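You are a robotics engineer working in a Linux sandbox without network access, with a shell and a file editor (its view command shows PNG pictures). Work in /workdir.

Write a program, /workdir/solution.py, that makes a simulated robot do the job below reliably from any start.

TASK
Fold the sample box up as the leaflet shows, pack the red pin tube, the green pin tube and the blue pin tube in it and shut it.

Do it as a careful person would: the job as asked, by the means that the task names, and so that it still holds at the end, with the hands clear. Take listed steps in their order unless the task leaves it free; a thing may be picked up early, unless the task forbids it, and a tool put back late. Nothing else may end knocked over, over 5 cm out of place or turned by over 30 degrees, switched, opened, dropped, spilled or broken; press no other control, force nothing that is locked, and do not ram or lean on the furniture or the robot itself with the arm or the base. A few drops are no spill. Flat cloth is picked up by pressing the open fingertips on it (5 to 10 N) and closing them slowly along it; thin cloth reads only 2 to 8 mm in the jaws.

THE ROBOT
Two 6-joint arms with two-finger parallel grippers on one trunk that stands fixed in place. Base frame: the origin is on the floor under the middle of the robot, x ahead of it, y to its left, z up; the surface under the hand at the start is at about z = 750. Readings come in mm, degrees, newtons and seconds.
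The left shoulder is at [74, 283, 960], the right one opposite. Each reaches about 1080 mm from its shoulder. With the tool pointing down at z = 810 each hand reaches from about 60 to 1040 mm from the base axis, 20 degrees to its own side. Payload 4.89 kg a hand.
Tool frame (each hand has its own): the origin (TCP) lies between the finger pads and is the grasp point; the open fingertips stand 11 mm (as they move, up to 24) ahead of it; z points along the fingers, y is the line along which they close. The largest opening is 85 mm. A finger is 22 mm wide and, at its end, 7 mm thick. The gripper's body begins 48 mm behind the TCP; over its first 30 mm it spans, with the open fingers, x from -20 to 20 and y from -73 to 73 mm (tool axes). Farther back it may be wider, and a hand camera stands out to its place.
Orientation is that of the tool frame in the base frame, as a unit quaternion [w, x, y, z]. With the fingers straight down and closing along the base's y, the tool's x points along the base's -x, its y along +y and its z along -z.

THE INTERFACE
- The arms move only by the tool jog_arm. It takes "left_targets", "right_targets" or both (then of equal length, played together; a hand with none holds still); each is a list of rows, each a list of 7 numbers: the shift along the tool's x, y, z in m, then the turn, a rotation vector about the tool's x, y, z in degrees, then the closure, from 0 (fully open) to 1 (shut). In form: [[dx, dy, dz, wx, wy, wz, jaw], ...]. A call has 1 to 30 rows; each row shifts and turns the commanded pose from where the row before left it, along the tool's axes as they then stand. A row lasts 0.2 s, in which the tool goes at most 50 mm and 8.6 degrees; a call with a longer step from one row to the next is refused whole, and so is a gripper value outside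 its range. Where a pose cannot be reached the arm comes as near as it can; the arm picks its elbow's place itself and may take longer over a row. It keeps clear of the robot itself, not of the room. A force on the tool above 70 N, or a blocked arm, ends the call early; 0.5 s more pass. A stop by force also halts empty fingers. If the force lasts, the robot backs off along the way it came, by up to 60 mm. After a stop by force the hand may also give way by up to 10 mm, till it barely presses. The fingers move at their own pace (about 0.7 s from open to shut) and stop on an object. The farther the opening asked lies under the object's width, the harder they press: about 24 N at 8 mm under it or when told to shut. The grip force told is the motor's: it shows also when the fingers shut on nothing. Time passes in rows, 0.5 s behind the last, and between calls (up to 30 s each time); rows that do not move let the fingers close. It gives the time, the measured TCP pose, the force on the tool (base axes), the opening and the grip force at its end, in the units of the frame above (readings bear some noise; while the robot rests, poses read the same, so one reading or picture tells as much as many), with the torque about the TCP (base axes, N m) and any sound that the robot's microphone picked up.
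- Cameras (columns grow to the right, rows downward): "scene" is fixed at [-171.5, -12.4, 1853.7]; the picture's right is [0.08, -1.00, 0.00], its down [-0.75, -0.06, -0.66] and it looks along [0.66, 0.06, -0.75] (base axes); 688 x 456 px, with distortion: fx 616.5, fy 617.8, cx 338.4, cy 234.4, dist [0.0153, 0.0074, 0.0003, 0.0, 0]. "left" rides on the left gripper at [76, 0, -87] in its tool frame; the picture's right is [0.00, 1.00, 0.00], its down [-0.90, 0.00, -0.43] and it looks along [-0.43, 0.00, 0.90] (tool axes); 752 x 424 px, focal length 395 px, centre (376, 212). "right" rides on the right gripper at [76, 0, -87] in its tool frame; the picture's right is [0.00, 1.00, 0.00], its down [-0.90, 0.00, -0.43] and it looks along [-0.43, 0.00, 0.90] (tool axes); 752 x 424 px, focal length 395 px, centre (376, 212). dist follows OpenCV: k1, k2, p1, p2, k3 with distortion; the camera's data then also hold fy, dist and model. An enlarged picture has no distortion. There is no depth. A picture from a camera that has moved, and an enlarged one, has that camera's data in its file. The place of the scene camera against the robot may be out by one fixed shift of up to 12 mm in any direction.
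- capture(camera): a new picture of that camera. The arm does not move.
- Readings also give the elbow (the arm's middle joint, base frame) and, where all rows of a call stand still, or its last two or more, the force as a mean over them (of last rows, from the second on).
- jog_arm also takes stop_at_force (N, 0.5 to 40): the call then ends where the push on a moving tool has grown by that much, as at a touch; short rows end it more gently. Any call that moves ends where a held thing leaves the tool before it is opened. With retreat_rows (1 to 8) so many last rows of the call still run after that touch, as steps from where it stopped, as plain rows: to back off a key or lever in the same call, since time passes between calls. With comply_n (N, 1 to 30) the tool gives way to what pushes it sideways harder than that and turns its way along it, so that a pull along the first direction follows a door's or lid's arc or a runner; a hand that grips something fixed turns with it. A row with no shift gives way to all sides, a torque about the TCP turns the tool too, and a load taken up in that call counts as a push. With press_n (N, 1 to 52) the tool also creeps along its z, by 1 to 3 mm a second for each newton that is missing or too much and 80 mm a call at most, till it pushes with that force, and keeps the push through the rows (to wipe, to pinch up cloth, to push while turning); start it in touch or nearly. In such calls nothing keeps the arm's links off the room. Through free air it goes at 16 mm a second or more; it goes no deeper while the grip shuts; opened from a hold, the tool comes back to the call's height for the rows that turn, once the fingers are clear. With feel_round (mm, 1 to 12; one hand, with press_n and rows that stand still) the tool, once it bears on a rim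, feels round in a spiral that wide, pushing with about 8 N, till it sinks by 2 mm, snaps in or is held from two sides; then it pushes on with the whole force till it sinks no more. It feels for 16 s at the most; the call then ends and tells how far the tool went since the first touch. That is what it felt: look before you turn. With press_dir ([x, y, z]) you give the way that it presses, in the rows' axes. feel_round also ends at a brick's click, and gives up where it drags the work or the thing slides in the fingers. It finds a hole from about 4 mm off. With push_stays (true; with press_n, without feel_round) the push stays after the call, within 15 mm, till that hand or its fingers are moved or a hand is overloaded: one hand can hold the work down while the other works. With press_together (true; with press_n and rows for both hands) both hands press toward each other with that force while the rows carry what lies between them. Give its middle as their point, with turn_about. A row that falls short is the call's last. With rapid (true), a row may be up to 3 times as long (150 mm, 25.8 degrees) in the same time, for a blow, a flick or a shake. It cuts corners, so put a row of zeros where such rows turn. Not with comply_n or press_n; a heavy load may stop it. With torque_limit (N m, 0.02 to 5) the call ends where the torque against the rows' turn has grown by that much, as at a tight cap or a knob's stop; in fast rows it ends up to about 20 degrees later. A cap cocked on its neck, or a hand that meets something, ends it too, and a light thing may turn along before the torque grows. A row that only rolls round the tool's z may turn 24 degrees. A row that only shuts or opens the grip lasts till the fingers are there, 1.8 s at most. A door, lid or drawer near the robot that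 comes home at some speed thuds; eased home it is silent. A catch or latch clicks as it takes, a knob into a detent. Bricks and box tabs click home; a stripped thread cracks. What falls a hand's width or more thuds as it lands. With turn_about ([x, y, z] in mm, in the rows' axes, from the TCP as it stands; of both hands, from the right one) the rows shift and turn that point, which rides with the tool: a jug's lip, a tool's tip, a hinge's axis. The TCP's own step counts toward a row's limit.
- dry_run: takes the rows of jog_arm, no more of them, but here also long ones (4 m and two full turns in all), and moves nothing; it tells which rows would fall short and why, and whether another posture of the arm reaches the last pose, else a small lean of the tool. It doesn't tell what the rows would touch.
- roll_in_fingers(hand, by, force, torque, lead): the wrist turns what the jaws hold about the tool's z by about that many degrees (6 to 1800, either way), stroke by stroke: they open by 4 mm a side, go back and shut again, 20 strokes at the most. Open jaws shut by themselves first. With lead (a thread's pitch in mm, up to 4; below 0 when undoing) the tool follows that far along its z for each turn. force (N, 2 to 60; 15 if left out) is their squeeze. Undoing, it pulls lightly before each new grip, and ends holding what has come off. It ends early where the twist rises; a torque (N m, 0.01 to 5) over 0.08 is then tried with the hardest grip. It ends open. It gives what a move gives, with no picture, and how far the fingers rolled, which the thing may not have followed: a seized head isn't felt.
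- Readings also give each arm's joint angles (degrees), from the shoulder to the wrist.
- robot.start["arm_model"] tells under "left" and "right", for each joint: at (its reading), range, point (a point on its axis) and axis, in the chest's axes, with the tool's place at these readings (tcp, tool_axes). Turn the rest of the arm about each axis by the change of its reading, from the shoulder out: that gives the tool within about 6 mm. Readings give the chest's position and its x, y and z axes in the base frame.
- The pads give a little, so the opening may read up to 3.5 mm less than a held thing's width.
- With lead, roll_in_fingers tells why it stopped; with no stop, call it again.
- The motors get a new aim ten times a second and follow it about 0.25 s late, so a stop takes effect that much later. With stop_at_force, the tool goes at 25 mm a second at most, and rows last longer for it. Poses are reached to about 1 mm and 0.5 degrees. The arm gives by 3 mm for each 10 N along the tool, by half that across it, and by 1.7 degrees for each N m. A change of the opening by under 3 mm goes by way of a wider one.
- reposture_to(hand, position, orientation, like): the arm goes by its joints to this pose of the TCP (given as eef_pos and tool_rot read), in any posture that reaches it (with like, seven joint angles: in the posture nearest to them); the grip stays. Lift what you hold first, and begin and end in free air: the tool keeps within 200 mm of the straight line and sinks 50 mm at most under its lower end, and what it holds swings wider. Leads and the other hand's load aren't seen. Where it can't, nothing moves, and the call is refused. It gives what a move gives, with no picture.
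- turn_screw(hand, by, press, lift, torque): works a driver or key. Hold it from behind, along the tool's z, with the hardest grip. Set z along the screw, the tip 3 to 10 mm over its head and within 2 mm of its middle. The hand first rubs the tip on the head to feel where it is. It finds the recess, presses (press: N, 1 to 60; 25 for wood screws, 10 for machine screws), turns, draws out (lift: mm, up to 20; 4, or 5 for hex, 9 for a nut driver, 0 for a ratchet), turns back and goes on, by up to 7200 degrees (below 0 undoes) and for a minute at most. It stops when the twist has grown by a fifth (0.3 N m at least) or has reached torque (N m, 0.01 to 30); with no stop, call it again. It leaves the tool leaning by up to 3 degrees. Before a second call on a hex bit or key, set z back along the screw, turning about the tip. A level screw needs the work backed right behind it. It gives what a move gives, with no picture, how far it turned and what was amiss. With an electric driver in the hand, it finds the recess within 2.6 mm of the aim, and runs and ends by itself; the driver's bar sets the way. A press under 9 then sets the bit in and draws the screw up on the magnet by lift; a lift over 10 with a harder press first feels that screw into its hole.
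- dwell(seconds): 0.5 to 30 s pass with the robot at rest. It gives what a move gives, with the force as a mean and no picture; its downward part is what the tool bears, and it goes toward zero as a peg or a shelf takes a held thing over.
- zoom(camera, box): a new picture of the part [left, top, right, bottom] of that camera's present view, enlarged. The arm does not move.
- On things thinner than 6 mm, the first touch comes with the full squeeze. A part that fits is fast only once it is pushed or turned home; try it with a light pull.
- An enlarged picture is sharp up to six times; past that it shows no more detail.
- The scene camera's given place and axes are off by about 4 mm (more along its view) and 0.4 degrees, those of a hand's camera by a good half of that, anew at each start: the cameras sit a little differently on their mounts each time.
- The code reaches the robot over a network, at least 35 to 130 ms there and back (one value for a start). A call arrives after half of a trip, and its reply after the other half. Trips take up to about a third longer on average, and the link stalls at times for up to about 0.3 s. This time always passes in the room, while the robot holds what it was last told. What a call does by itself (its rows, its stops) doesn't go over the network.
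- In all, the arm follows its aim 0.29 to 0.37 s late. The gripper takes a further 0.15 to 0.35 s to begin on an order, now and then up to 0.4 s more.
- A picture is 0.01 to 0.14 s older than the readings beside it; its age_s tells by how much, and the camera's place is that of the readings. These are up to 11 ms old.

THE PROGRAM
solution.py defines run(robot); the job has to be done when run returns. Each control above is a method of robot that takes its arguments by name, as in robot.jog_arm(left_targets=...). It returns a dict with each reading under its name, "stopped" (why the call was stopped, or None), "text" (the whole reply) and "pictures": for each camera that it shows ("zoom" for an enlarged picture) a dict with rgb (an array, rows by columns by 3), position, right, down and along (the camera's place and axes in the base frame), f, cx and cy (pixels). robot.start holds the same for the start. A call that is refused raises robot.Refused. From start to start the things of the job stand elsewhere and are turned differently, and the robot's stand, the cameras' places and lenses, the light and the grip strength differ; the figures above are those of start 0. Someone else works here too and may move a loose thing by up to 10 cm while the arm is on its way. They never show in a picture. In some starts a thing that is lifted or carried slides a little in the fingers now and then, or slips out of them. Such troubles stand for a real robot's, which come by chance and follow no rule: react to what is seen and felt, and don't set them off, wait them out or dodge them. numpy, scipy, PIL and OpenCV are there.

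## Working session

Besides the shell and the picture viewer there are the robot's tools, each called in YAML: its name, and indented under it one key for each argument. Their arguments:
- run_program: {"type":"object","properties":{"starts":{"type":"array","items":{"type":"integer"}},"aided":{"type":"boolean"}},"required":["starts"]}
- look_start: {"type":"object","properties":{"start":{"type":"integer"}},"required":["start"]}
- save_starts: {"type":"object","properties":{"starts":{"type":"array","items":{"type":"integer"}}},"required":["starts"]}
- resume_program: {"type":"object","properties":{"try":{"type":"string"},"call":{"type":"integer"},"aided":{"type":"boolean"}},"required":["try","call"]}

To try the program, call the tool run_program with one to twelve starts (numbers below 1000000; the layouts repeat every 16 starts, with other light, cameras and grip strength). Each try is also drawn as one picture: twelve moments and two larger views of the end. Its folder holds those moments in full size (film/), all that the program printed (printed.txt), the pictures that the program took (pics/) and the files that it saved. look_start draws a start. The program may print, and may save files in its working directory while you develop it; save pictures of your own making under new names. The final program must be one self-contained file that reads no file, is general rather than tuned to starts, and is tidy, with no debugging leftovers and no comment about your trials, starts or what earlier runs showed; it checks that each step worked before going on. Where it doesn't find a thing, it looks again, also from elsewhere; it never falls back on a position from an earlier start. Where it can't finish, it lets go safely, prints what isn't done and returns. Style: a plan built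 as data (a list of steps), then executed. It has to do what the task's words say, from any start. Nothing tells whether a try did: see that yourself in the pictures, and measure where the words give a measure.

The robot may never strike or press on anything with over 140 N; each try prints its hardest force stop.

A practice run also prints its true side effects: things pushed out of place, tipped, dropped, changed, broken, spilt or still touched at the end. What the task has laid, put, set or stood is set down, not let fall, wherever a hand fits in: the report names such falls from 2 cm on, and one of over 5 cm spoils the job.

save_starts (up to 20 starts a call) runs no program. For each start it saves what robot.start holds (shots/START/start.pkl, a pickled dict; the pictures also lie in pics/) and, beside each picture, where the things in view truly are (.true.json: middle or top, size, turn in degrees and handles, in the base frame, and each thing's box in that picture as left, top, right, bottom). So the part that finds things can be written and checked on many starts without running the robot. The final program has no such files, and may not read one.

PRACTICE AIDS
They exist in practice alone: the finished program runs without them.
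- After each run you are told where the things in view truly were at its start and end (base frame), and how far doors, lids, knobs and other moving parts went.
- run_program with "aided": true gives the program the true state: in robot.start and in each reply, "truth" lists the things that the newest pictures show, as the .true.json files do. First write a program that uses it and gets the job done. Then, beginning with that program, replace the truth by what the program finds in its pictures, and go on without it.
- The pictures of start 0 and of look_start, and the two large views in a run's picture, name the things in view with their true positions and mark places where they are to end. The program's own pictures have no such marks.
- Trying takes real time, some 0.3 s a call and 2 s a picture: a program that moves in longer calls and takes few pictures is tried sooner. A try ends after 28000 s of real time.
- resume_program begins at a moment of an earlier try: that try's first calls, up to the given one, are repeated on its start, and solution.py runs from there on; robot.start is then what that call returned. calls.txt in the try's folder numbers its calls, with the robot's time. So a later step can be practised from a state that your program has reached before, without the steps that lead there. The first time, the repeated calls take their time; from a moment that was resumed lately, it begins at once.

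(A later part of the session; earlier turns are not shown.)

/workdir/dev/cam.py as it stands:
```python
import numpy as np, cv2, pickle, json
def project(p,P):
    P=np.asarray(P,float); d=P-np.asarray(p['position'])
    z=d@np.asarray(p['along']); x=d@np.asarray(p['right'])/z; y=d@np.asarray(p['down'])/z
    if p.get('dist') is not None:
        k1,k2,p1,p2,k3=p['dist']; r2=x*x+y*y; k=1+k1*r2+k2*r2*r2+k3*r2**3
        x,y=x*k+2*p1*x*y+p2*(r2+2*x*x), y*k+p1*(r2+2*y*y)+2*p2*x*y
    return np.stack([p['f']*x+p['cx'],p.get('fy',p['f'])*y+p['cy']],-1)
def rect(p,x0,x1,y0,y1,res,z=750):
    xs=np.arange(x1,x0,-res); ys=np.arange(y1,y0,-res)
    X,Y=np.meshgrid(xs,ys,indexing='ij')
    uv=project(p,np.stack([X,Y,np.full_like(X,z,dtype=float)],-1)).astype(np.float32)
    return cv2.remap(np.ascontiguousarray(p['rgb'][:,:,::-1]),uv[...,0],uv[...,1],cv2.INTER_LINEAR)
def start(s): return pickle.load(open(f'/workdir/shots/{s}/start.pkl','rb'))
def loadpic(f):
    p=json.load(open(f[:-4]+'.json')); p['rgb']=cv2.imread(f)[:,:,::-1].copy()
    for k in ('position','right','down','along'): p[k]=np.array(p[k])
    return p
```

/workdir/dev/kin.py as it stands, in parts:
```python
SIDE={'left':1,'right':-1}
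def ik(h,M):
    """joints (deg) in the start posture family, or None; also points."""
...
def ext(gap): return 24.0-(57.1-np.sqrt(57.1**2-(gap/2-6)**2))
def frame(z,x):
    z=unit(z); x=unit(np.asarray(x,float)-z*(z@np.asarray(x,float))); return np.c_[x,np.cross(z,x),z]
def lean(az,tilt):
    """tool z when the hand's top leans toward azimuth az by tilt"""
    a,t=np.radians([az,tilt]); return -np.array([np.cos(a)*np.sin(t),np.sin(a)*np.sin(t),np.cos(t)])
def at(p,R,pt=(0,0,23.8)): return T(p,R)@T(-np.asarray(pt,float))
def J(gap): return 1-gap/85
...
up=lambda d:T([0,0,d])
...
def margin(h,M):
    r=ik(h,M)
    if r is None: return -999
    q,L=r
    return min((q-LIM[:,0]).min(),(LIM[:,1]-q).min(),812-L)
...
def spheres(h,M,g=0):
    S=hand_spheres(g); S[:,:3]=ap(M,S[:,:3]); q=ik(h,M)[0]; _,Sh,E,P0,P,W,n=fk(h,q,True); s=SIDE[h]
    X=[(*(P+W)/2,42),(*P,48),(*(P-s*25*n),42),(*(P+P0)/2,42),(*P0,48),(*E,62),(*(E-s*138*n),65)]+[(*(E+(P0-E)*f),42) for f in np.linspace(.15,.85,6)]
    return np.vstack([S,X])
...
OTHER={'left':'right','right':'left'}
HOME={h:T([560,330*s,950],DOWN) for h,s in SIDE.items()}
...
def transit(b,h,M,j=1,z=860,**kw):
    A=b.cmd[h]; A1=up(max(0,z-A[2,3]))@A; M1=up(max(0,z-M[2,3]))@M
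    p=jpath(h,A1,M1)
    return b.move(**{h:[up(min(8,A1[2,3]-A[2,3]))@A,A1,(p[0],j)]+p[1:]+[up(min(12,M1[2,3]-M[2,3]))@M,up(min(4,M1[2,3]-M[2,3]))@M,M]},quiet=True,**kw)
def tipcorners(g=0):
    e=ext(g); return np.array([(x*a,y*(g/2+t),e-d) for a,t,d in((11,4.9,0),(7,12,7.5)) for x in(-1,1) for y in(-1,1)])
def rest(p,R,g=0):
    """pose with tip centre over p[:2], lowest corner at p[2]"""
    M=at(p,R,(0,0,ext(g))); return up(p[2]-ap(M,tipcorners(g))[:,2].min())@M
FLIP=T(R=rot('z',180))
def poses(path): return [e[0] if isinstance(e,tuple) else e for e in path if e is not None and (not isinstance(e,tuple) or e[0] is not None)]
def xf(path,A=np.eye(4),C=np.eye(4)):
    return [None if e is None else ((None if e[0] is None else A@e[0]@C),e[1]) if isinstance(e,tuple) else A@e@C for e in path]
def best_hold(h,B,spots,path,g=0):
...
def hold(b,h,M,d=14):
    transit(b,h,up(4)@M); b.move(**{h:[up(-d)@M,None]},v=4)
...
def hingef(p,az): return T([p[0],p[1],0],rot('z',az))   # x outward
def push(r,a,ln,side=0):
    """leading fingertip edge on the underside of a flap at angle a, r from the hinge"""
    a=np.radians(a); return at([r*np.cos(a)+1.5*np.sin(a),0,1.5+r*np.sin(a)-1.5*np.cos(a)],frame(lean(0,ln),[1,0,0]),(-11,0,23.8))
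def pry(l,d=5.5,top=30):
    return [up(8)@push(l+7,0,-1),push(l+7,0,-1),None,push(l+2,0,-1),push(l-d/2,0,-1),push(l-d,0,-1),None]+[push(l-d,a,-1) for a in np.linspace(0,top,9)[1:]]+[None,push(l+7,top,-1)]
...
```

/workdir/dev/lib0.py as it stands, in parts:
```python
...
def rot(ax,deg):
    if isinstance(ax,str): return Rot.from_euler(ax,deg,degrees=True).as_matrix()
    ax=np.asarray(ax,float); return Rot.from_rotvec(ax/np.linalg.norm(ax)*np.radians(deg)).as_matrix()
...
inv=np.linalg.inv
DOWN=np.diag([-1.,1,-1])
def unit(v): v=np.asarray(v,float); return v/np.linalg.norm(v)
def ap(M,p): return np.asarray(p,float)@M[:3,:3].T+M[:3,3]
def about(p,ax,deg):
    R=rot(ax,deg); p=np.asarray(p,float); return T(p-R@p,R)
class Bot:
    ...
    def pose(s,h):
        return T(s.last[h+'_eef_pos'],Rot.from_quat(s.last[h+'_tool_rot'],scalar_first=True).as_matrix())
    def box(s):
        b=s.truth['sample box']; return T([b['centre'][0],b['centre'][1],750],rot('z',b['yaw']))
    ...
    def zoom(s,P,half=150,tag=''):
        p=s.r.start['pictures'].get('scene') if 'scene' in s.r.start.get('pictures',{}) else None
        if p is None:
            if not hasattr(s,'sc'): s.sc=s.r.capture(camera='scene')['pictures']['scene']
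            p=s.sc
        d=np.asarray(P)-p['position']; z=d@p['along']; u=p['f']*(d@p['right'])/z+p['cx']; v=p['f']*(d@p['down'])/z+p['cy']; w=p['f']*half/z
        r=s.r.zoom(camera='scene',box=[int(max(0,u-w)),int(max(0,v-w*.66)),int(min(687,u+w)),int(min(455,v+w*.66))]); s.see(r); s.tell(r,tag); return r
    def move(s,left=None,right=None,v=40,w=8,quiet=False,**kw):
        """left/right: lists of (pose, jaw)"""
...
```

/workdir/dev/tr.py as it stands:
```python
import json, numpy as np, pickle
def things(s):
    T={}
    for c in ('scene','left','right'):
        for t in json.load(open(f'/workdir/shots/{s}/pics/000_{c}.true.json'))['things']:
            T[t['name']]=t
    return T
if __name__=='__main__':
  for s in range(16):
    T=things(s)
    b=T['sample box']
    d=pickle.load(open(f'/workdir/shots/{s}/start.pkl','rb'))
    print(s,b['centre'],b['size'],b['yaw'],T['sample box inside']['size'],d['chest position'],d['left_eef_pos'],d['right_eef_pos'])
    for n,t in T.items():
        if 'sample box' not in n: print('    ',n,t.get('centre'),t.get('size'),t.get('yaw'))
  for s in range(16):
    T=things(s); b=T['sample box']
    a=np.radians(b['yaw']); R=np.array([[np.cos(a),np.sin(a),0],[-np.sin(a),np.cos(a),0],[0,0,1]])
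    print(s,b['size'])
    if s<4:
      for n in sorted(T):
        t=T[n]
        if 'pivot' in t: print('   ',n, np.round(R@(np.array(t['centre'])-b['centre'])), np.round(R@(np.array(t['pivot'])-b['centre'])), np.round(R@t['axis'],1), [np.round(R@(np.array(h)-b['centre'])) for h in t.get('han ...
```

run_program:
  starts: [9]
  aided: true

```text
start 9: the program ran to its end; ended at 147 s after 54 calls; force stops 1, the hardest at 70 N; side effects: none; picture: runs/010_start9/film.png
truly, at the start (base frame, mm): sample box middle [759.0, 125.0, 751.0], turned -41.0 degrees; red pin tube middle [641.0, -198.0, 760.0], turned 42.0 degrees; sample box inside top [760.0, 126.0, 753.0], turned -41.0 degrees; green pin tube middle [420.0, 26.0, 760.0], turned -129.0 degrees; blue pin tube middle [544.0, -150.0, 760.0], turned -153.0 degrees; sample box left front ear middle [622.0, 141.0, 751.0], turned to 0.0 degrees (shut 90.0, open 0.0); sample box left side middle [671.0, 200.0, 751.0], turned to 0.0 degrees (shut 90.0, open 0.0); sample box left back ear middle [720.0, 257.0, 751.0], turned to 0.0 degrees (shut 90.0, open 0.0); sample box wall top middle [696.0, 50.0, 751.0], turned to -0.0 degrees (shut 90.0, open 0.0); sample box inner wall middle [681.0, 33.0, 751.0], turned to 0.0 degrees (shut 90.0, open 0.0); sample box front wall middle [710.0, 67.0, 751.0], turned to -0.0 degrees (shut 90.0, open 0.0); sample box left lid wing middle [776.0, 306.0, 751.0], turned to 0.0 degrees (shut 90.0, open 0.0); sample box back wall middle [809.0, 182.0, 751.0], turned to -0.0 degrees (shut 90.0, open 0.0); sample box lid middle [854.0, 236.0, 751.0], turned to -0.0 degrees (shut 90.0, open 0.0); sample box right front ear middle [797.0, -9.0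, 751.0], turned to 0.0 degrees (shut 90.0, open 0.0); sample box right side middle [847.0, 50.0, 751.0], turned to 0.0 degrees (shut 90.0, open 0.0)
truly, at the end (base frame, mm): sample box middle [737.0, 98.0, 751.0], turned -42.0 degrees; red pin tube middle [641.0, -198.0, 760.0], turned 42.0 degrees; sample box inside top [738.0, 99.0, 753.0], turned -42.0 degrees; green pin tube middle [420.0, 26.0, 760.0], turned -129.0 degrees; blue pin tube middle [544.0, -150.0, 760.0], turned -153.0 degrees; sample box left back ear middle [710.0, 224.0, 768.0], turned to -1.5 degrees (shut 90.0, open 0.0); sample box left side middle [659.0, 169.0, 769.0], turned to 64.3 degrees (shut 90.0, open 0.0); sample box left front ear middle [607.0, 112.0, 768.0], turned to -0.9 degrees (shut 90.0, open 0.0); sample box left lid wing middle [759.0, 279.0, 752.0], turned to 0.2 degrees (shut 90.0, open 0.0); sample box back wall middle [788.0, 154.0, 752.0], turned to 0.0 degrees (shut 90.0, open 0.0); sample box lid middle [835.0, 206.0, 752.0], turned to -0.0 degrees (shut 90.0, open 0.0); sample box front wall middle [685.0, 42.0, 752.0], turned to 0.8 degrees (shut 90.0, open 0.0); sample box wall top middle [670.0, 25.0, 752.0], turned to -0.5 degrees (shut 90.0, open 0.0); sample box lid flap middle [880.0, 254.0, 752.0], turned to -0.0 degrees (shut 90.0, open 0.0); sample box inner wall middle [656.0, 9.0, 753.0], turned to 1.2 degrees (shut 90.0, open 0.0); sample box right back ear middle [872.0, 75.0, 752.0], turned to 1.3 degrees (shut 90.0, open 0.0)
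truly, parts that move: sample box left front ear turns from 90 (shut) to 0 (open) degrees: 0 at the start, -7.2 to 8.3 on the way, -0.9 at the end; sample box left side turns from 90 (shut) to 0 (open) degrees: 0 at the start, 0 to 137.6 on the way, 64.3 at the end; sample box left back ear turns from 90 (shut) to 0 (open) degrees: 0 at the start, -7.3 to 1.4 on the way, -1.5 at the end; sample box wall top turns from 90 (shut) to 0 (open) degrees: -0 at the start, -0.5 to 1.9 on the way, -0.5 at the end; sample box inner wall turns from 90 (shut) to 0 (open) degrees: 0 at the start, 0 to 3 on the way, 1.2 at the end; sample box front wall turns from 90 (shut) to 0 (open) degrees: -0 at the start, -5.5 to 2.1 on the way, 0.8 at the end; sample box left lid wing turns from 90 (shut) to 0 (open) degrees: 0 at the start, 0 to 0.2 on the way, 0.2 at the end; sample box back wall turns from 90 (shut) to 0 (open) degrees: -0 at the start, -0 to 3.2 on the way, 0 at the end
```

```bash
cd /workdir; dev/s zoom [2,4,7,10,12,16]; tail -2 $(ls -d runs/* | tail -1)/calls.txt
```

```text
  t=5.5 left pos [758.2 124.4 776.6] err [-0.8  -0.6   5.92] 0.2deg F [-4.6, 0.8, 13.4] gap 0.2 21.3 
  t=8.7 left pos [684.9  86.4 776.4] err [0.9  1.4  5.72] 0.6deg F [3.0, 2.7, 11.1] gap 0.2 21.8 
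  t=10.2 left pos [683.8  85.  810.4] err [-0.2   0.   -0.28] 0.2deg F [0.2, -0.2, -0.9] gap 0.2 25.7 
 |  | [([706.0, 97.0, 751.0], -41.0, 0)]
margins left [45, 26]
margins left [56, 56]
margins left [4, 65]
hold right ((50, 0, 3), 315, 20, 1, 12, 19)
  t=23.2 right pos [744.9  55.6 775.3] err [ 0.6  -0.52 14.37] 0.2deg F [-9.5, -6.2, 29.5] gap 0.0 26.1 
  t=28.4 left pos [595.9 194.1 796.5] err [0.37 1.07 0.06] 0.0deg F [-0.1, -0.5, 0.4] gap 0.2 26.0 
pried | left side 4 | [([709.0, 96.0, 751.0], -41.0, 0)]
  t=35.3 left pos [631.6 162.1 808.3] err [ 0.74 -0.22  8.82] 0.9deg F [-1.4, -4.4, 14.8] gap 0.2 22.1 
  t=37.4 left pos [637.5 156.8 794.5] err [-0.47  0.66  2.18] 0.1deg F [-0.7, 1.2, 3.3] gap 0.2 22.2 
at top | left side 133 | [([709.0, 96.0, 751.0], -41.0, 0)]
rel | left side 73 | [([709.0, 97.0, 751.0], -41.0, 0)]
margins left [56, 56]
  t=52.5 left pos [629.3 109.3 789.8] err [-7.22 -2.13  5.  ] 1.2deg F [-23.2, -0.3, 16.0] gap 0.2 25.2 
ear | back wall 2, front wall -6, inner wall 3, left back ear -2, left front ear 8, left side 130, wall top 2 | [([746.0, 95.0, 753.0], -45.0, 1)]
rel | left side 75 | [([743.0, 92.0, 751.0], -42.0, 0)]
margins left [2, 65]
  t=65.9 left pos [685.3 167.9 788.3] err [0.68 1.13 3.5 ] 0.5deg F [0.1, 5.6, 6.0] gap 0.2 25.8 
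ear | left back ear -7, left front ear -7, left side 138 | [([742.0, 92.0, 751.0], -42.0, 0)]
rel | left side 81 | [([743.0, 93.0, 751.0], -43.0, 0)]
 | left side 80 | [([739.0, 93.0, 751.0], -43.0, 0)]
margins right [10, 10]
margins right [54, 11]
margins right [-42, -42]
hold left ((-50, 0, 3), 120, 45, 1, 35, 50)
  t=99.2 left pos [706.2 144.8 773.3] err [ 0.    1.38 16.09] 1.8deg F [0.0, 0.2, 2.1] gap 0.2 25.8 stopped in row 5 (left hand): the force on the tool passed its limit at 70 
  t=104.3 right pos [846.5  -5.9 798.8] err [0.45 0.92 2.36] 0.3deg F [-0.2, -0.5, -0.9] gap 0.0 25.9 
pried | left side 64 | [([735.0, 98.0, 751.0], -42.0, 0)]
  t=111.2 right pos [811.4  27.3 800.9] err [-0.42  2.21  1.42] 0.3deg F [0.4, -0.1, 0.8] gap 0.0 25.9 
  t=113.3 right pos [804.4  32.7 795.3] err [-0.52  1.17  2.98] 0.2deg F [0.1, 0.6, -0.6] gap 0.0 26.1 
at top | left side 64 | [([735.0, 98.0, 751.0], -42.0, 0)]
rel | left side 64 | [([735.0, 98.0, 751.0], -42.0, 0)]
margins right [54, 13]
  t=128.2 right pos [758.2  29.3 787.5] err [0.04 1.48 2.7 ] 0.4deg F [-0.5, 0.3, 0.7] gap 0.0 26.2 
ear | left side 64 | [([736.0, 98.0, 751.0], -42.0, 0)]
rel | left side 64 | [([736.0, 98.0, 751.0], -42.0, 0)]
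margins right [-43, -43]
   >> ['right hand out of reach, approached as far as the arm can: row 13 (row 13: joint 3 at its end (1 is at the shoulder); short by 12.0 mm and 6.0 degrees)']
  t=136.3 right pos [837.2  64.  862.9] err [ 29.98 -18.3   78.1 ] 26.2deg F [0.6, 0.3, -0.3] gap 0.0 25.8 
   >> ['right hand out of reach, approached as far as the arm can: row 3 (row 3: joint 3 at its end (1 is at the shoulder); short by 8.0 mm and 0.0 degrees)']
ear | left side 64 | [([737.0, 98.0, 751.0], -42.0, 0)]
   >> ['right hand out of reach, approached as far as the arm can: row 3 (row 3: joint 3 at its end (1 is at the shoulder); short by 10.0 mm and 0.0 degrees)']
rel | left side 64 | [([737.0, 98.0, 751.0], -42.0, 0)]
end | left side 64 | [([737.0, 98.0, 751.0], -42.0, 0)]
/workdir/runs/010_start9
53 146.6 s jog_arm
54 146.6 s zoom
```

View /workdir/dev/v.png

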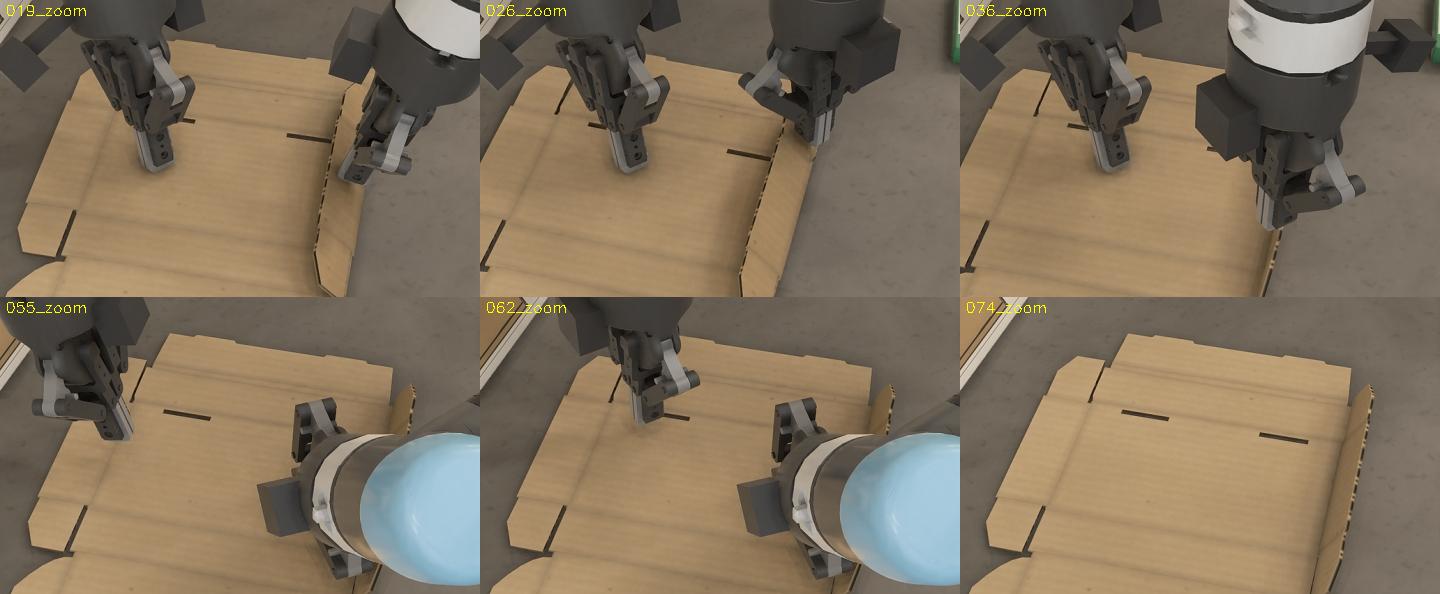

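```bash
cd /workdir/dev; python3 - <<'E'
from tr import *
from collections import defaultdict
np.set_printoptions(precision=2,suppress=True)
D=defaultdict(list)
for s in range(16):
    T=things(s); b=T['sample box']
    a=np.radians(b['yaw']); R=np.array([[np.cos(a),np.sin(a),0],[-np.sin(a),np.cos(a),0],[0,0,1]])
    for n,t in T.items():
        if 'pivot' in t:
            c=R@(np.array(t['centre'])-b['centre']); p=R@(np.array(t['pivot'])-b['centre'])
            D[n.replace('left ','').replace('right ','')].append([abs(c[0]),c[1],abs(p[0]),p[1]])
for n,v in D.items(): print(n,len(v),np.mean(v,0))
from cam import *
o=pickle.load(open('../runs/003_start9/top.pkl','rb'))
a=np.radians(-40.6); R=np.array([[np.cos(a),-np.sin(a),0],[np.sin(a),np.cos(a),0],[0,0,1]])
def rb(p,x0,x1,y0,y1,res=0.25):
    X,Y=np.meshgrid(np.arange(x0,x1,res),np.arange(y1,y0,-res))
    P=np.stack([X-1.5,Y-1.5,0*X+2.9],-1)@R.T+[759.3,125,750]
    uv=project(p,P).astype(np.float32)-.5
    im=cv2.remap(np.ascontiguousarray(p['rgb'][:,:,::-1]),uv[...,0],uv[...,1],cv2.INTER_CUBIC)
    for x in range(x0,x1,10):
        for y in range(y0,y1,10): cv2.circle(im,(int((x-x0)/res),int((y1-y)/res)),1,(0,0,255) if x%50==0 or y%50==0 else (255,255,0),-1)
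    for y in range(y0,y1,10):
        if y%50==0: cv2.putText(im,str(y),(0,int((y1-y)/res)),0,.5,(255,255,255),1)
    return im
cv2.imwrite('v.png',np.hstack([rb(o[1]['pictures']['left'],-150,0,-150,50),rb(o[3]['pictures']['left'],-150,0,40,240)]))
E
```

```text
sample box back ear 22 [115.39  74.82 116.2   53.08]
sample box side 25 [115.67  -0.03  96.46   0.05]
sample box front ear 25 [115.52 -76.73 116.28 -53.11]
sample box lid wing 18 [105.61 148.58  91.95 146.16]
sample box inner wall 11 [   0.68 -120.25    0.71 -101.36]
sample box wall top 12 [  0.67 -98.08   0.63 -94.73]
sample box front wall 11 [  0.68 -75.8    0.46 -56.67]
sample box back wall 15 [ 0.52 75.71  0.28 56.6 ]
sample box lid 10 [  0.72 146.19   0.48  94.55]
sample box lid flap 8 [  0.92 212.23   0.97 197.55]
```

View /workdir/dev/v.png

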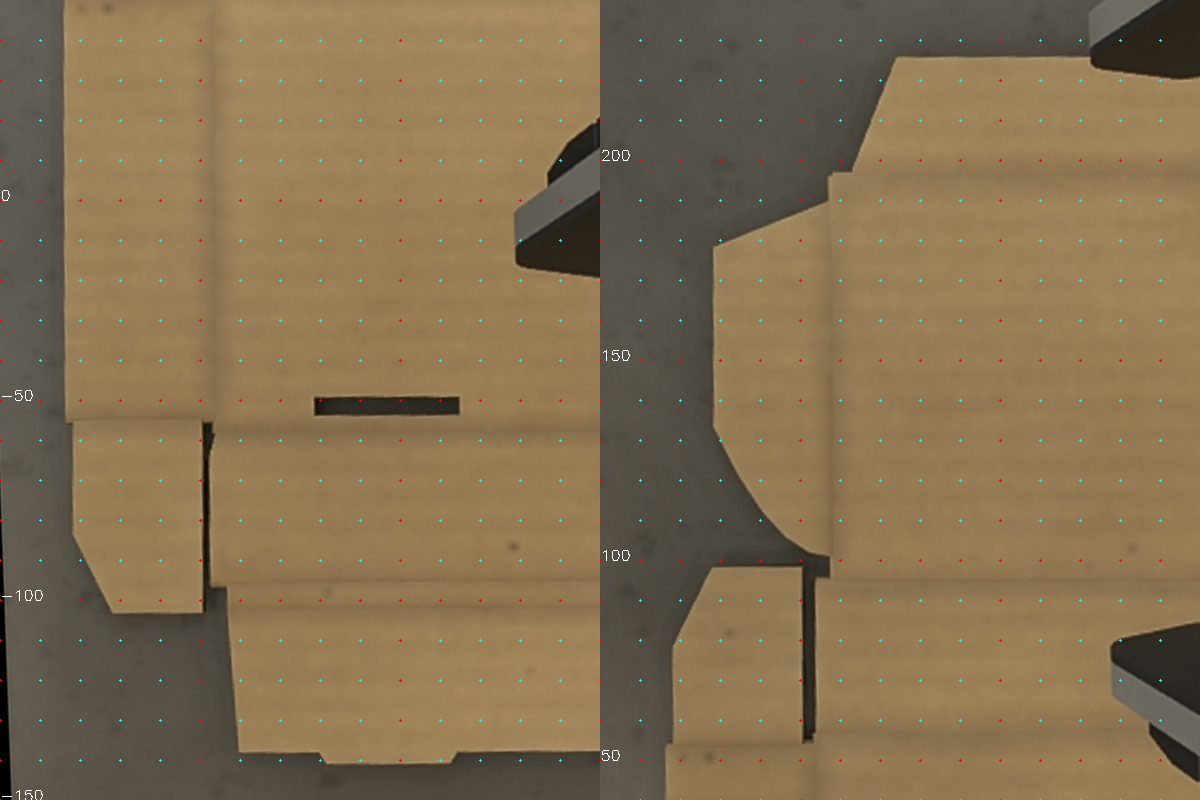

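```bash
cd /workdir; cat > dev/e6.py <<'E'
def main(robot):
    b=Bot(robot); B=b.box()
    n=np.array([-.682,.731,0]); P=np.array([500,165,750.]); s0=45
    for ax,x in (('x',n),('y',np.cross(n,[0,0,1]))):
        R=frame([0,0,-1],x if ax=='x' else -x)
        transit(b,'left',at(P+s0*n+(0 if ax=='x' else 25*n),R),z=800)
        for d in (3,10,18,26,34,42,50):
            b.move(left=[at(P+s0*n-[0,0,d],R),None],quiet=True,v=10)
            b.move(left=[at(P+(s0-58)*n-[0,0,d],R)],v=2,stop_at_force=4,quiet=True)
            b.move(left=[T(-n)@b.cmd['left'],None],quiet=True)
            s=(ap(b.pose('left'),[0,0,23.8])-P)@n; print(ax,d,round(s,1),b.last['left_force']); s0=s+16
            b.move(left=[at(P+s0*n-[0,0,d],R)],quiet=True,v=10)
    h='left'; o='right'
    Hf=B@hingef((-96.5,0),180)
    p=xf(pry(37.5,8,55),Hf)
    transit(b,h,up(40)@p[0])
    hold(b,o,best_hold(o,B,[(60,0,3)],p+xf([push(30,160,5)],Hf)),16)
    for i in range(6,15,2): b.move(left=(p[:7] if i==6 else p[i-1:i+1])+[None],v=8)
    C=ap(B,[-50,0,30]); b.zoom(C,120,'pry top')
    b.move(left=p[15:],v=8); b.zoom(C,120,'pried')
    B=b.box(); Hf=B@hingef((-96.5,0),180)
    b.move(left=xf([push(46,10,8),push(30,12,8)],Hf),v=6)
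    for a in (90,120,140,150,160,160):
        b.move(left=xf([push(30,t,8) for t in np.linspace(15,a,14)]+[None]*4,Hf)); b.zoom(C,120,f'at {a}')
        b.move(left=xf([push(30,t,8) for t in np.linspace(a,15,10)],Hf),quiet=True); b.zoom(C,120,'released')
    robot.dwell(seconds=30); b.zoom(C,120,'30 s')
E
cat dev/lib0.py dev/kin.py dev/e6.py > solution.py
```

```text
(no output)
```

run_program:
  starts: [9]
  aided: true

```text
start 9: the program ran to its end; ended at 193 s after 96 calls; force stops 0; side effects: sample box is still touched; picture: runs/011_start9/film.png
truly, at the start (base frame, mm): sample box middle [759.0, 125.0, 751.0], turned -41.0 degrees; red pin tube middle [641.0, -198.0, 760.0], turned 42.0 degrees; sample box inside top [760.0, 126.0, 753.0], turned -41.0 degrees; green pin tube middle [420.0, 26.0, 760.0], turned -129.0 degrees; blue pin tube middle [544.0, -150.0, 760.0], turned -153.0 degrees; sample box left front ear middle [622.0, 141.0, 751.0], turned to 0.0 degrees (shut 90.0, open 0.0); sample box left side middle [671.0, 200.0, 751.0], turned to 0.0 degrees (shut 90.0, open 0.0); sample box left back ear middle [720.0, 257.0, 751.0], turned to 0.0 degrees (shut 90.0, open 0.0); sample box wall top middle [696.0, 50.0, 751.0], turned to -0.0 degrees (shut 90.0, open 0.0); sample box inner wall middle [681.0, 33.0, 751.0], turned to 0.0 degrees (shut 90.0, open 0.0); sample box front wall middle [710.0, 67.0, 751.0], turned to -0.0 degrees (shut 90.0, open 0.0); sample box left lid wing middle [776.0, 306.0, 751.0], turned to 0.0 degrees (shut 90.0, open 0.0); sample box back wall middle [809.0, 182.0, 751.0], turned to -0.0 degrees (shut 90.0, open 0.0); sample box lid middle [854.0, 236.0, 751.0], turned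 to -0.0 degrees (shut 90.0, open 0.0); sample box right front ear middle [797.0, -9.0, 751.0], turned to 0.0 degrees (shut 90.0, open 0.0); sample box right side middle [847.0, 50.0, 751.0], turned to 0.0 degrees (shut 90.0, open 0.0)
truly, at the end (base frame, mm): sample box middle [764.0, 122.0, 751.0], turned -41.0 degrees; red pin tube middle [641.0, -198.0, 760.0], turned 42.0 degrees; sample box inside top [765.0, 123.0, 753.0], turned -41.0 degrees; green pin tube middle [420.0, 26.0, 760.0], turned -129.0 degrees; blue pin tube middle [544.0, -150.0, 760.0], turned -153.0 degrees; sample box left side middle [690.0, 186.0, 771.0], turned to 85.9 degrees (shut 90.0, open 0.0); sample box right side middle [851.0, 46.0, 752.0], turned to 0.1 degrees (shut 90.0, open 0.0); sample box left back ear middle [734.0, 246.0, 770.0], turned to -16.1 degrees (shut 90.0, open 0.0); sample box left front ear middle [636.0, 133.0, 770.0], turned to -16.1 degrees (shut 90.0, open 0.0); sample box right front ear middle [801.0, -11.0, 752.0], turned to 0.0 degrees (shut 90.0, open 0.0); sample box front wall middle [714.0, 65.0, 752.0], turned to 0.0 degrees (shut 90.0, open 0.0); sample box right back ear middle [900.0, 103.0, 752.0], turned to 0.1 degrees (shut 90.0, open 0.0); sample box back wall middle [814.0, 179.0, 751.0], turned to 0.1 degrees (shut 90.0, open 0.0); sample box wall top middle [700.0, 48.0, 752.0], turned to -0.0 degrees (shut 90.0, open 0.0); sample box inner wall middle [685.0, 31.0, 752.0], turned to -0.0 degrees (shut 90.0, open 0.0); sample box left lid wing middle [782.0, 304.0, 752.0], turned to -0.0 degrees (shut 90.0, open 0.0)
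truly, parts that move: sample box left front ear turns from 90 (shut) to 0 (open) degrees: 0 at the start, -37.2 to 0 on the way, -16.1 at the end; sample box left side turns from 90 (shut) to 0 (open) degrees: 0 at the start, 0 to 148.8 on the way, 85.9 at the end; sample box left back ear turns from 90 (shut) to 0 (open) degrees: 0 at the start, -37.2 to 0.1 on the way, -16.1 at the end; sample box wall top turns from 90 (shut) to 0 (open) degrees: -0 at the start, -0 to -0 on the way, -0 at the end; sample box inner wall turns from 90 (shut) to 0 (open) degrees: 0 at the start, 0 to 0 on the way, -0 at the end; sample box front wall turns from 90 (shut) to 0 (open) degrees: -0 at the start, -0 to -0 on the way, 0 at the end; sample box left lid wing turns from 90 (shut) to 0 (open) degrees: 0 at the start, 0 to 0 on the way, -0 at the end; sample box back wall turns from 90 (shut) to 0 (open) degrees: -0 at the start, -0 to 0.1 on the way, 0.1 at the end
```

```bash
cd /workdir; dev/s zoom [0,1,10,11]
```

```text
  t=9.2 left pos [494.2 170.4 770. ] err [-14.67  14.9   -0.8 ] 0.4deg F [0.8, 0.3, 0.1] gap 0.2 25.8 stopped in row 21 (left hand): the force on the tool changed by as much as 
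x 3 7.8 [-1.9, 1.3, -1.8]
  t=15.3 left pos [494.8 171.  765.9] err [-28.5   30.97   2.1 ] 0.3deg F [0.1, 0.7, 0.2] gap 0.2 25.8 stopped in row 10 (left hand): the force on the tool changed by as much as 
x 10 8.1 [-3.1, 2.0, 2.6]
  t=21.6 left pos [494.6 170.9 754.1] err [-28.53  30.69  -1.7 ] 0.3deg F [-0.1, 1.3, 0.7] gap 0.2 25.6 stopped in row 11 (left hand): the force on the tool changed by as much as 
x 18 8.0 [-1.3, 3.9, 0.9]
  t=27.7 left pos [493.8 170.4 748.3] err [-29.37  30.24   0.5 ] 0.2deg F [-1.1, 1.5, -0.7] gap 0.2 25.7 stopped in row 10 (left hand): the force on the tool changed by as much as 
x 26 8.0 [-1.0, 1.1, -2.0]
  t=33.9 left pos [494.8 171.  740.8] err [-28.36  30.82   1.  ] 0.4deg F [-0.1, -0.4, -0.5] gap 0.2 25.2 stopped in row 11 (left hand): the force on the tool changed by as much as 
x 34 8.0 [-2.5, 2.2, 1.7]
  t=39.8 left pos [493.1 173.2 730.5] err [-30.1   33.07  -1.3 ] 0.3deg F [-0.3, 0.2, 0.7] gap 0.2 25.4 stopped in row 9 (left hand): the force on the tool changed by as much as w
x 42 10.7 [-2.7, 2.5, 0.8]
  t=45.9 left pos [491.9 173.7 724.3] err [-29.41  31.54   0.5 ] 0.4deg F [-1.3, 1.3, -0.2] gap 0.2 26.0 stopped in row 10 (left hand): the force on the tool changed by as much as 
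x 50 11.9 [-1.0, 5.3, 0.6]
  t=57.9 left pos [497.4 167.1 770. ] err [-23.1   24.07  -0.8 ] 0.1deg F [-0.6, 1.5, -0.7] gap 0.2 25.9 stopped in row 15 (left hand): the force on the tool changed by as much as 
y 3 3.2 [-2.0, 1.5, -0.9]
  t=63.5 left pos [493.7 171.8 763.7] err [-32.74  35.14  -0.1 ] 0.1deg F [-1.3, 0.4, 0.1] gap 0.2 26.0 stopped in row 8 (left hand): the force on the tool changed by as much as w
y 10 9.0 [-1.8, 1.3, -1.0]
  t=69.7 left pos [493.1 171.7 755.9] err [-29.43  30.85   0.1 ] 0.4deg F [0.0, 1.4, -0.3] gap 0.2 25.7 stopped in row 11 (left hand): the force on the tool changed by as much as 
y 18 9.6 [-2.4, 1.6, 0.8]
  t=75.8 left pos [494.1 172.9 747.8] err [-27.98  31.57   0.  ] 0.1deg F [-1.1, 1.0, -0.2] gap 0.2 25.7 stopped in row 11 (left hand): the force on the tool changed by as much as 
y 26 9.9 [-0.5, 5.8, 1.7]
  t=81.9 left pos [492.8 172.6 739.9] err [-29.07  31.05   0.1 ] 0.2deg F [-1.1, 1.1, -0.4] gap 0.2 26.1 stopped in row 10 (left hand): the force on the tool changed by as much as 
y 34 10.2 [-0.8, 0.8, 0.1]
  t=87.4 left pos [487.8 176.9 732.1] err [-33.86  35.11   0.3 ] 0.3deg F [-0.2, 0.2, 0.3] gap 0.2 25.6 stopped in row 7 (left hand): the force on the tool changed by as much as w
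y 42 16.9 [-1.2, 0.3, 2.7]
  t=92.5 left pos [479.3 186.3 724.2] err [-37.85  39.68   0.4 ] 0.2deg F [-0.2, -0.5, -0.4] gap 0.2 25.8 stopped in row 4 (left hand): the force on the tool changed by as much as w
y 50 29.7 [-2.1, 2.6, 0.2]
hold right ((60, 0, 3), 300, 20, -1, 49, 51)
  t=106.1 right pos [801.5  78.2 775.1] err [-1.24  0.52 14.17] 0.9deg F [-7.4, 2.7, 24.1] gap 0.0 25.5 
  t=109.3 left pos [653.7 218.2 774.8] err [-2.22  3.59  0.81] 0.5deg F [-7.5, 7.0, 2.7] gap 0.2 22.0 
  t=110.7 left pos [653.8 218.  779.7] err [-2.49  3.71 -1.34] 0.3deg F [-3.8, 3.9, -2.0] gap 0.2 22.0 
  t=112.0 left pos [655.2 216.7 786.3] err [-2.71  3.83 -1.48] 0.6deg F [-6.6, 6.5, -2.4] gap 0.2 22.1 
  t=113.4 left pos [657.8 214.9 793.2] err [-2.9   4.45 -0.61] 0.6deg F [-9.2, 6.8, 1.6] gap 0.2 21.8 
  t=114.7 left pos [663.1 211.  801. ] err [-1.39  3.84  2.21] 0.6deg F [-12.5, 8.6, 8.9] gap 0.2 21.8 
pry top | left side 44 | [([764.0, 122.0, 751.0], -41.0, 0)]
  t=116.2 left pos [657.5 215.3 811. ] err [-0.49  2.5  -0.08] 0.3deg F [0.6, 0.3, -0.3] gap 0.2 25.9 
pried | left side 18 | [([764.0, 122.0, 751.0], -41.0, 0)]
  t=118.8 left pos [655.1 218.7 780.4] err [-2.97  4.61  2.09] 0.8deg F [-13.1, 10.0, 4.3] gap 0.2 22.4 
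  t=123.2 left pos [679.6 196.7 803.9] err [0.28 1.09 0.36] 0.2deg F [-2.9, 1.9, -0.1] gap 0.2 22.2 
at 90 | left side 87 | [([764.0, 121.0, 751.0], -41.0, 0)]
released | left side 44 | [([764.0, 121.0, 751.0], -41.0, 0)]
  t=130.5 left pos [690.6 187.3 802. ] err [-0.19  1.66  1.73] 0.3deg F [-3.4, 1.3, 0.5] gap 0.2 21.8 
at 120 | left side 115 | [([764.0, 122.0, 751.0], -41.0, 0)]
released | left side 61 | [([764.0, 122.0, 751.0], -41.0, 0)]
  t=137.8 left pos [696.8 181.2 795.3] err [-0.27  1.02  1.33] 0.1deg F [-2.9, 2.1, 2.9] gap 0.2 21.2 
at 140 | left back ear -2, left front ear -2, left side 136 | [([764.0, 122.0, 751.0], -41.0, 0)]
released | left side 72 | [([764.0, 122.0, 751.0], -41.0, 0)]
  t=145.1 left pos [699.1 180.  792.3] err [-0.39  1.92  2.46] 0.1deg F [-5.4, 3.5, 9.1] gap 0.2 22.0 
at 150 | left back ear -20, left front ear -20, left side 143 | [([764.0, 122.0, 751.0], -41.0, 0)]
released | left back ear -6, left front ear -6, left side 79 | [([764.0, 122.0, 751.0], -41.0, 0)]
  t=152.4 left pos [699.2 178.9 790. ] err [-2.14  2.43  4.79] 0.1deg F [-7.7, 4.6, 11.4] gap 0.2 22.1 
at 160 | left back ear -32, left front ear -32, left side 148 | [([764.0, 122.0, 751.0], -41.0, 0)]
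released | left back ear -14, left front ear -14, left side 84 | [([764.0, 122.0, 751.0], -41.0, 0)]
  t=159.7 left pos [700.9 178.9 790.2] err [-0.44  2.43  4.99] 0.1deg F [-4.9, 3.4, 9.3] gap 0.2 21.6 
at 160 | left back ear -37, left front ear -37, left side 149 | [([764.0, 122.0, 751.0], -41.0, 0)]
released | left back ear -16, left front ear -16, left side 86 | [([764.0, 122.0, 751.0], -41.0, 0)]
30 s | left back ear -16, left front ear -16, left side 86 | [([764.0, 122.0, 751.0], -41.0, 0)]
/workdir/runs/011_start9
```

```bash
cd /workdir
cat > dev/boxm.py <<'E'
def mirror(P): return [(-x,y) for x,y in P][::-1]
def sym(P): return list(P)+mirror(P)
SIDEP=[(96.5,-54.5),(134.2,-54.5),(134.2,54.5),(96.5,54.5)]
FEAR=[(99.5,-53.1),(99.5,-102),(122.3,-102),(132.3,-82.5),(132.3,-53.1)]
BEAR=[(99.5,53.1),(132.3,53.1),(132.3,79),(122.3,98.5),(99.5,98.5)]
WING=[(92,101.3),(99,102.7),(106,108),(113,117),(121.7,133),(121.7,178.5),(92,190)]
PANELS={'base':(None,None,None,sym([(96.5,-56.6),(96.5,56.6)])),
 'front wall':('base',(0,-56.6),-90,sym([(97.8,-94.7),(97.8,-56.6)])),
 'wall top':('front wall',(0,-94.7),-90,sym([(93,-101.4),(93.2,-94.7)])),
 'inner wall':('wall top',(0,-101.4),-90,sym([(35.7,-137),(37.3,-140),(68.5,-140),(70.5,-137),(90.5,-137),(93,-101.4)])),
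 'back wall':('base',(0,56.6),90,sym([(96.3,56.6),(96.3,94.6)])),
 'lid':('back wall',(0,94.6),90,sym([(92.6,94.6),(92.6,197.5)])),
 'lid flap':('lid',(0,197.5),90,sym([(87,197.5),(76,226.4)]))}
for nm,s,f in (('right',1,list),('left',-1,mirror)):
    PANELS[nm+' side']=('base',(96.5*s,0),90-90*s,f(SIDEP))
    PANELS[nm+' front ear']=(nm+' side',(116*s,-53.1),-90,f(FEAR))
    PANELS[nm+' back ear']=(nm+' side',(116*s,53.1),90,f(BEAR))
    PANELS[nm+' lid wing']=('lid',(92*s,155),90-90*s,f(WING))
def panel_poses(ang):
    out={}
    for n,(par,p,az,_) in PANELS.items():
        if par is None: out[n]=T([0,0,1.5]); continue
        a=np.radians(az); out[n]=out[par]@about([p[0],p[1],0],[np.sin(a),-np.cos(a),0],ang.get(n,0))
    return out
def _samples(poly):
    P=np.array(poly,float); pts=[]
    for a,b in zip(P,np.roll(P,-1,0)): pts+=list(np.linspace(a,b,int(np.linalg.norm(b-a)/4)+2)[:-1])
    for x in np.arange(P[:,0].min()+6,P[:,0].max(),9):
        for y in np.arange(P[:,1].min()+6,P[:,1].max(),9):
            if cv2.pointPolygonTest(P.astype(np.float32),(x,y),True)>3: pts.append((x,y))
    return np.c_[np.array(pts),np.zeros(len(pts))]
SAMPLES={n:_samples(v[3]) for n,v in PANELS.items()}
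def cloud(ang,skip=()):
    PP=panel_poses(ang); C=np.vstack([ap(PP[n],SAMPLES[n]) for n in PANELS if n not in skip]); return C[C[:,2]>7]
def hand_parts(g):
    e=ext(g); h=g/2; k=(54+.1*g,-60-.28*g)
    return np.array([(-11,11,h+3,e-3,h+3,e-35,3),(-7,7,h+8,e-11,h+8,e-40,4.8),(-14.5,14.5,h+7,e-44,h+26,e-49,7),(-17.5,17.5,h+26,e-49,*k,7),(-19.5,19.5,h*.7+9,e-54-.03*g,13,-76,6),
      (-12,12,0,-66,15,-85,22),(-10,10,30,-80,*k,8),(-37.5,37.5,0,-135,0,-260,37.5),(-30,30,0,-108,30,-108,8),(-53,-28,0,-96,0,-104,18),(63,100,0,-95,0,-100,17)],float)
def hand_dist(M,C,g=0):
    if len(C)==0: return 99.
    L=ap(inv(M),C); H=hand_parts(g)
    p=np.c_[abs(L[:,1]),L[:,2]][:,None]-H[None,:,2:4]; d=H[:,4:6]-H[:,2:4]
    t=np.clip((p*d).sum(-1)/(d*d).sum(-1),0,1)
    a=np.linalg.norm(p-t[...,None]*d,axis=-1)-H[:,6]; bx=np.maximum(H[:,0]-L[:,:1],L[:,:1]-H[:,1])
    return (np.hypot(np.maximum(a,0),np.maximum(bx,0))+np.minimum(np.maximum(a,bx),0)).min()-1.5
def angles(b): return {n:t['now'] for n,t in b.truth.items() if 'now' in t}
def plan(B,variants,spots,C,hands=('left','right'),g=0):
    best=None
    for h in hands:
        o=OTHER[h]; Hs=[]
        for p in spots:
          for az in range(0,360,20):
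            for tilt in (15,27,40):
              for sg in (1,-1):
                z=lean(az,tilt); Ml=rest(p,frame(z,sg*np.cross(z,[0,0,1]))); M=B@Ml
                if -M[:2,2]@unit([.7,-.7])>0.3: continue
                m=min(margin(o,M),margin(o,up(90)@M))
                if m<8 or hand_dist(Ml,C)<6: continue
                Hs.append((M,spheres(o,M),m,tilt,p,az))
        for i,v in enumerate(variants):
          for fl in (0,1):
            path=xf(v,B,FLIP if fl else np.eye(4)); P=poses(path)
            mp=min(margin(h,M) for M in P+[up(80)@P[0],up(60)@P[-1]])
            q7=np.array([ik(h,M)[0][6] for M in P])
            if mp<6 or (len(P)>1 and abs(np.diff(q7)).max()>100): continue
            So=np.vstack([spheres(h,M,g) for M in P[::max(1,len(P)//12)]+P[-1:]])
            for M,S,m,tilt,p,az in Hs:
                c=(np.linalg.norm(S[:,None,:3]-So[None,:,:3],axis=2)-S[:,None,3]-So[None,:,3]).min()
                sc=min(c,40)+min(m,mp,30)*.3-tilt*.3-3*i
                if best is None or sc>best[0]: best=(sc,h,path,M,(i,fl,p,az,tilt,round(m),round(mp),round(c)))
    print('plan',best[1],best[4]); return best[1:4]
def do(b,variants,spots,extra={},d=16,hands=('left','right'),g=0):
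    b.zoom(ap(b.box(),[0,0,30]),200); B=b.box()
    h,path,H=plan(B,variants,spots,np.vstack([cloud(angles(b)),cloud({**angles(b),**extra})]),hands,g)
    o=OTHER[h]
    for k in SIDE: transit(b,k,HOME[k])
    hold(b,o,H,d); transit(b,h,poses(path)[0],J(g)); return h,path
def ear(sx,sy,top,r=36,back=60,ln=8):
    out=[]
    for a in list(np.arange(-45,top,10))+[top,top,top]+list(np.arange(top-15,back,-15))+[back]:
        t=np.radians(a); d=np.array([-sx*np.sin(t),sy*np.cos(t),0]); n=np.array([sx*np.cos(t),sy*np.sin(t),0])
        T1=np.radians(top); R=frame(unit(-n*np.tan(np.radians(ln))-[0,0,1]),[sx*np.cos(T1),sy*np.sin(T1),0])
        sup=((tipcorners()-[0,0,23.8])@R.T@-n).max()
        out.append(rest(np.array([96.5*sx,53.1*sy,np.interp(a,[0,60],[8,12])])+r*d+(1.5+sup)*n,R))
    return out
def steps(b,h,path,n,C,half=130,v=8):
    for i in range(0,len(path),n):
        r=b.move(**{h:path[i:i+n]+[None]},v=v); b.zoom(C,half,str(i+n))
        if r['stopped']: break
E
cat > dev/e7.py <<'E'
def main(robot):
    b=Bot(robot); B=b.box()
    G=B@rest([0,0,3],DOWN@rot('z',0),0); transit(b,'left',up(4)@G); b.move(left=[up(-11)@G,None],v=3)
    b.move(left=[T([-75,-50,-11])@G,None],v=8); b.move(left=[up(40)@b.cmd['left']],v=10)
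    for sx,nm in ((-1,'left'),(1,'right')):
        p1=pry(37.5,9,50); p2=[push(46,5,8),push(27,12,8)]+[T([-4,0,0])@push(30,t,8) for t in np.arange(15,146,10)]+[None,None]; p3=[push(30,t,8) for t in np.arange(140,55,-15)]
        h,p=do(b,[xf(p1+p2+p3,hingef((96.5*sx,0),90-90*sx))],[(-40*sx,0,3),(-40*sx,-25,3)])
        C=ap(b.box(),[0,0,30])
        for q in (p[:len(p1)],p[len(p1):-len(p3)],p[-len(p3):]): b.move(**{h:q},v=8); b.zoom(C,150)
    h,p=do(b,[ear(-1,-1,150)],[(40,0,3),(40,25,3),(40,-25,3)])
    steps(b,h,p,4,C)
E
cat dev/lib0.py dev/kin.py dev/boxm.py dev/e7.py > solution.py
```

```text
(no output)
```

run_program:
  starts: [9]
  aided: true

```text
start 9: the program ran to its end; ended at 120 s after 52 calls; force stops 0; side effects: sample box is still touched; picture: runs/012_start9/film.png
truly, at the start (base frame, mm): sample box middle [759.0, 125.0, 751.0], turned -41.0 degrees; red pin tube middle [641.0, -198.0, 760.0], turned 42.0 degrees; sample box inside top [760.0, 126.0, 753.0], turned -41.0 degrees; green pin tube middle [420.0, 26.0, 760.0], turned -129.0 degrees; blue pin tube middle [544.0, -150.0, 760.0], turned -153.0 degrees; sample box left front ear middle [622.0, 141.0, 751.0], turned to 0.0 degrees (shut 90.0, open 0.0); sample box left side middle [671.0, 200.0, 751.0], turned to 0.0 degrees (shut 90.0, open 0.0); sample box left back ear middle [720.0, 257.0, 751.0], turned to 0.0 degrees (shut 90.0, open 0.0); sample box wall top middle [696.0, 50.0, 751.0], turned to -0.0 degrees (shut 90.0, open 0.0); sample box inner wall middle [681.0, 33.0, 751.0], turned to 0.0 degrees (shut 90.0, open 0.0); sample box front wall middle [710.0, 67.0, 751.0], turned to -0.0 degrees (shut 90.0, open 0.0); sample box left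 lid wing middle [776.0, 306.0, 751.0], turned to 0.0 degrees (shut 90.0, open 0.0); sample box back wall middle [809.0, 182.0, 751.0], turned to -0.0 degrees (shut 90.0, open 0.0); sample box lid middle [854.0, 236.0, 751.0], turned to -0.0 degrees (shut 90.0, open 0.0); sample box right front ear middle [797.0, -9.0, 751.0], turned to 0.0 degrees (shut 90.0, open 0.0); sample box right side middle [847.0, 50.0, 751.0], turned to 0.0 degrees (shut 90.0, open 0.0)
truly, at the end (base frame, mm): sample box middle [709.0, 87.0, 751.0], turned -41.0 degrees; red pin tube middle [641.0, -198.0, 760.0], turned 42.0 degrees; sample box inside top [711.0, 88.0, 753.0], turned -41.0 degrees; green pin tube middle [420.0, 26.0, 760.0], turned -129.0 degrees; blue pin tube middle [544.0, -150.0, 760.0], turned -153.0 degrees; sample box left front ear middle [609.0, 95.0, 777.0], turned to 74.9 degrees (shut 90.0, open 0.0); sample box back wall middle [759.0, 144.0, 751.0], turned to 0.3 degrees (shut 90.0, open 0.0); sample box right back ear middle [836.0, 77.0, 769.0], turned to -0.7 degrees (shut 90.0, open 0.0); sample box right side middle [787.0, 20.0, 770.0], turned to 72.7 degrees (shut 90.0, open 0.0); sample box front wall middle [660.0, 29.0, 752.0], turned to 0.2 degrees (shut 90.0, open 0.0); sample box wall top middle [645.0, 12.0, 752.0], turned to -0.0 degrees (shut 90.0, open 0.0); sample box inner wall middle [631.0, -5.0, 752.0], turned to -0.0 degrees (shut 90.0, open 0.0); sample box left side middle [631.0, 154.0, 769.0], turned to 69.2 degrees (shut 90.0, open 0.0); sample box lid middle [805.0, 197.0, 752.0], turned to -0.1 degrees (shut 90.0, open 0.0); sample box right lid wing middle [886.0, 130.0, 752.0], turned to 0.0 degrees (shut 90.0, open 0.0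); sample box right front ear middle [737.0, -38.0, 769.0], turned to -0.7 degrees (shut 90.0, open 0.0)
truly, parts that move: sample box left front ear turns from 90 (shut) to 0 (open) degrees: 0 at the start, -7.7 to 140.5 on the way, 74.9 at the end; sample box left side turns from 90 (shut) to 0 (open) degrees: 0 at the start, 0 to 138.3 on the way, 69.2 at the end; sample box left back ear turns from 90 (shut) to 0 (open) degrees: 0 at the start, -7.7 to 0.4 on the way, -1 at the end; sample box wall top turns from 90 (shut) to 0 (open) degrees: -0 at the start, -0 to -0 on the way, -0 at the end; sample box inner wall turns from 90 (shut) to 0 (open) degrees: 0 at the start, 0 to 0 on the way, -0 at the end; sample box front wall turns from 90 (shut) to 0 (open) degrees: -0 at the start, -0 to 0.5 on the way, 0.2 at the end; sample box left lid wing turns from 90 (shut) to 0 (open) degrees: 0 at the start, 0 to 0 on the way, 0 at the end; sample box back wall turns from 90 (shut) to 0 (open) degrees: -0 at the start, -0 to 0.3 on the way, 0.3 at the end
```

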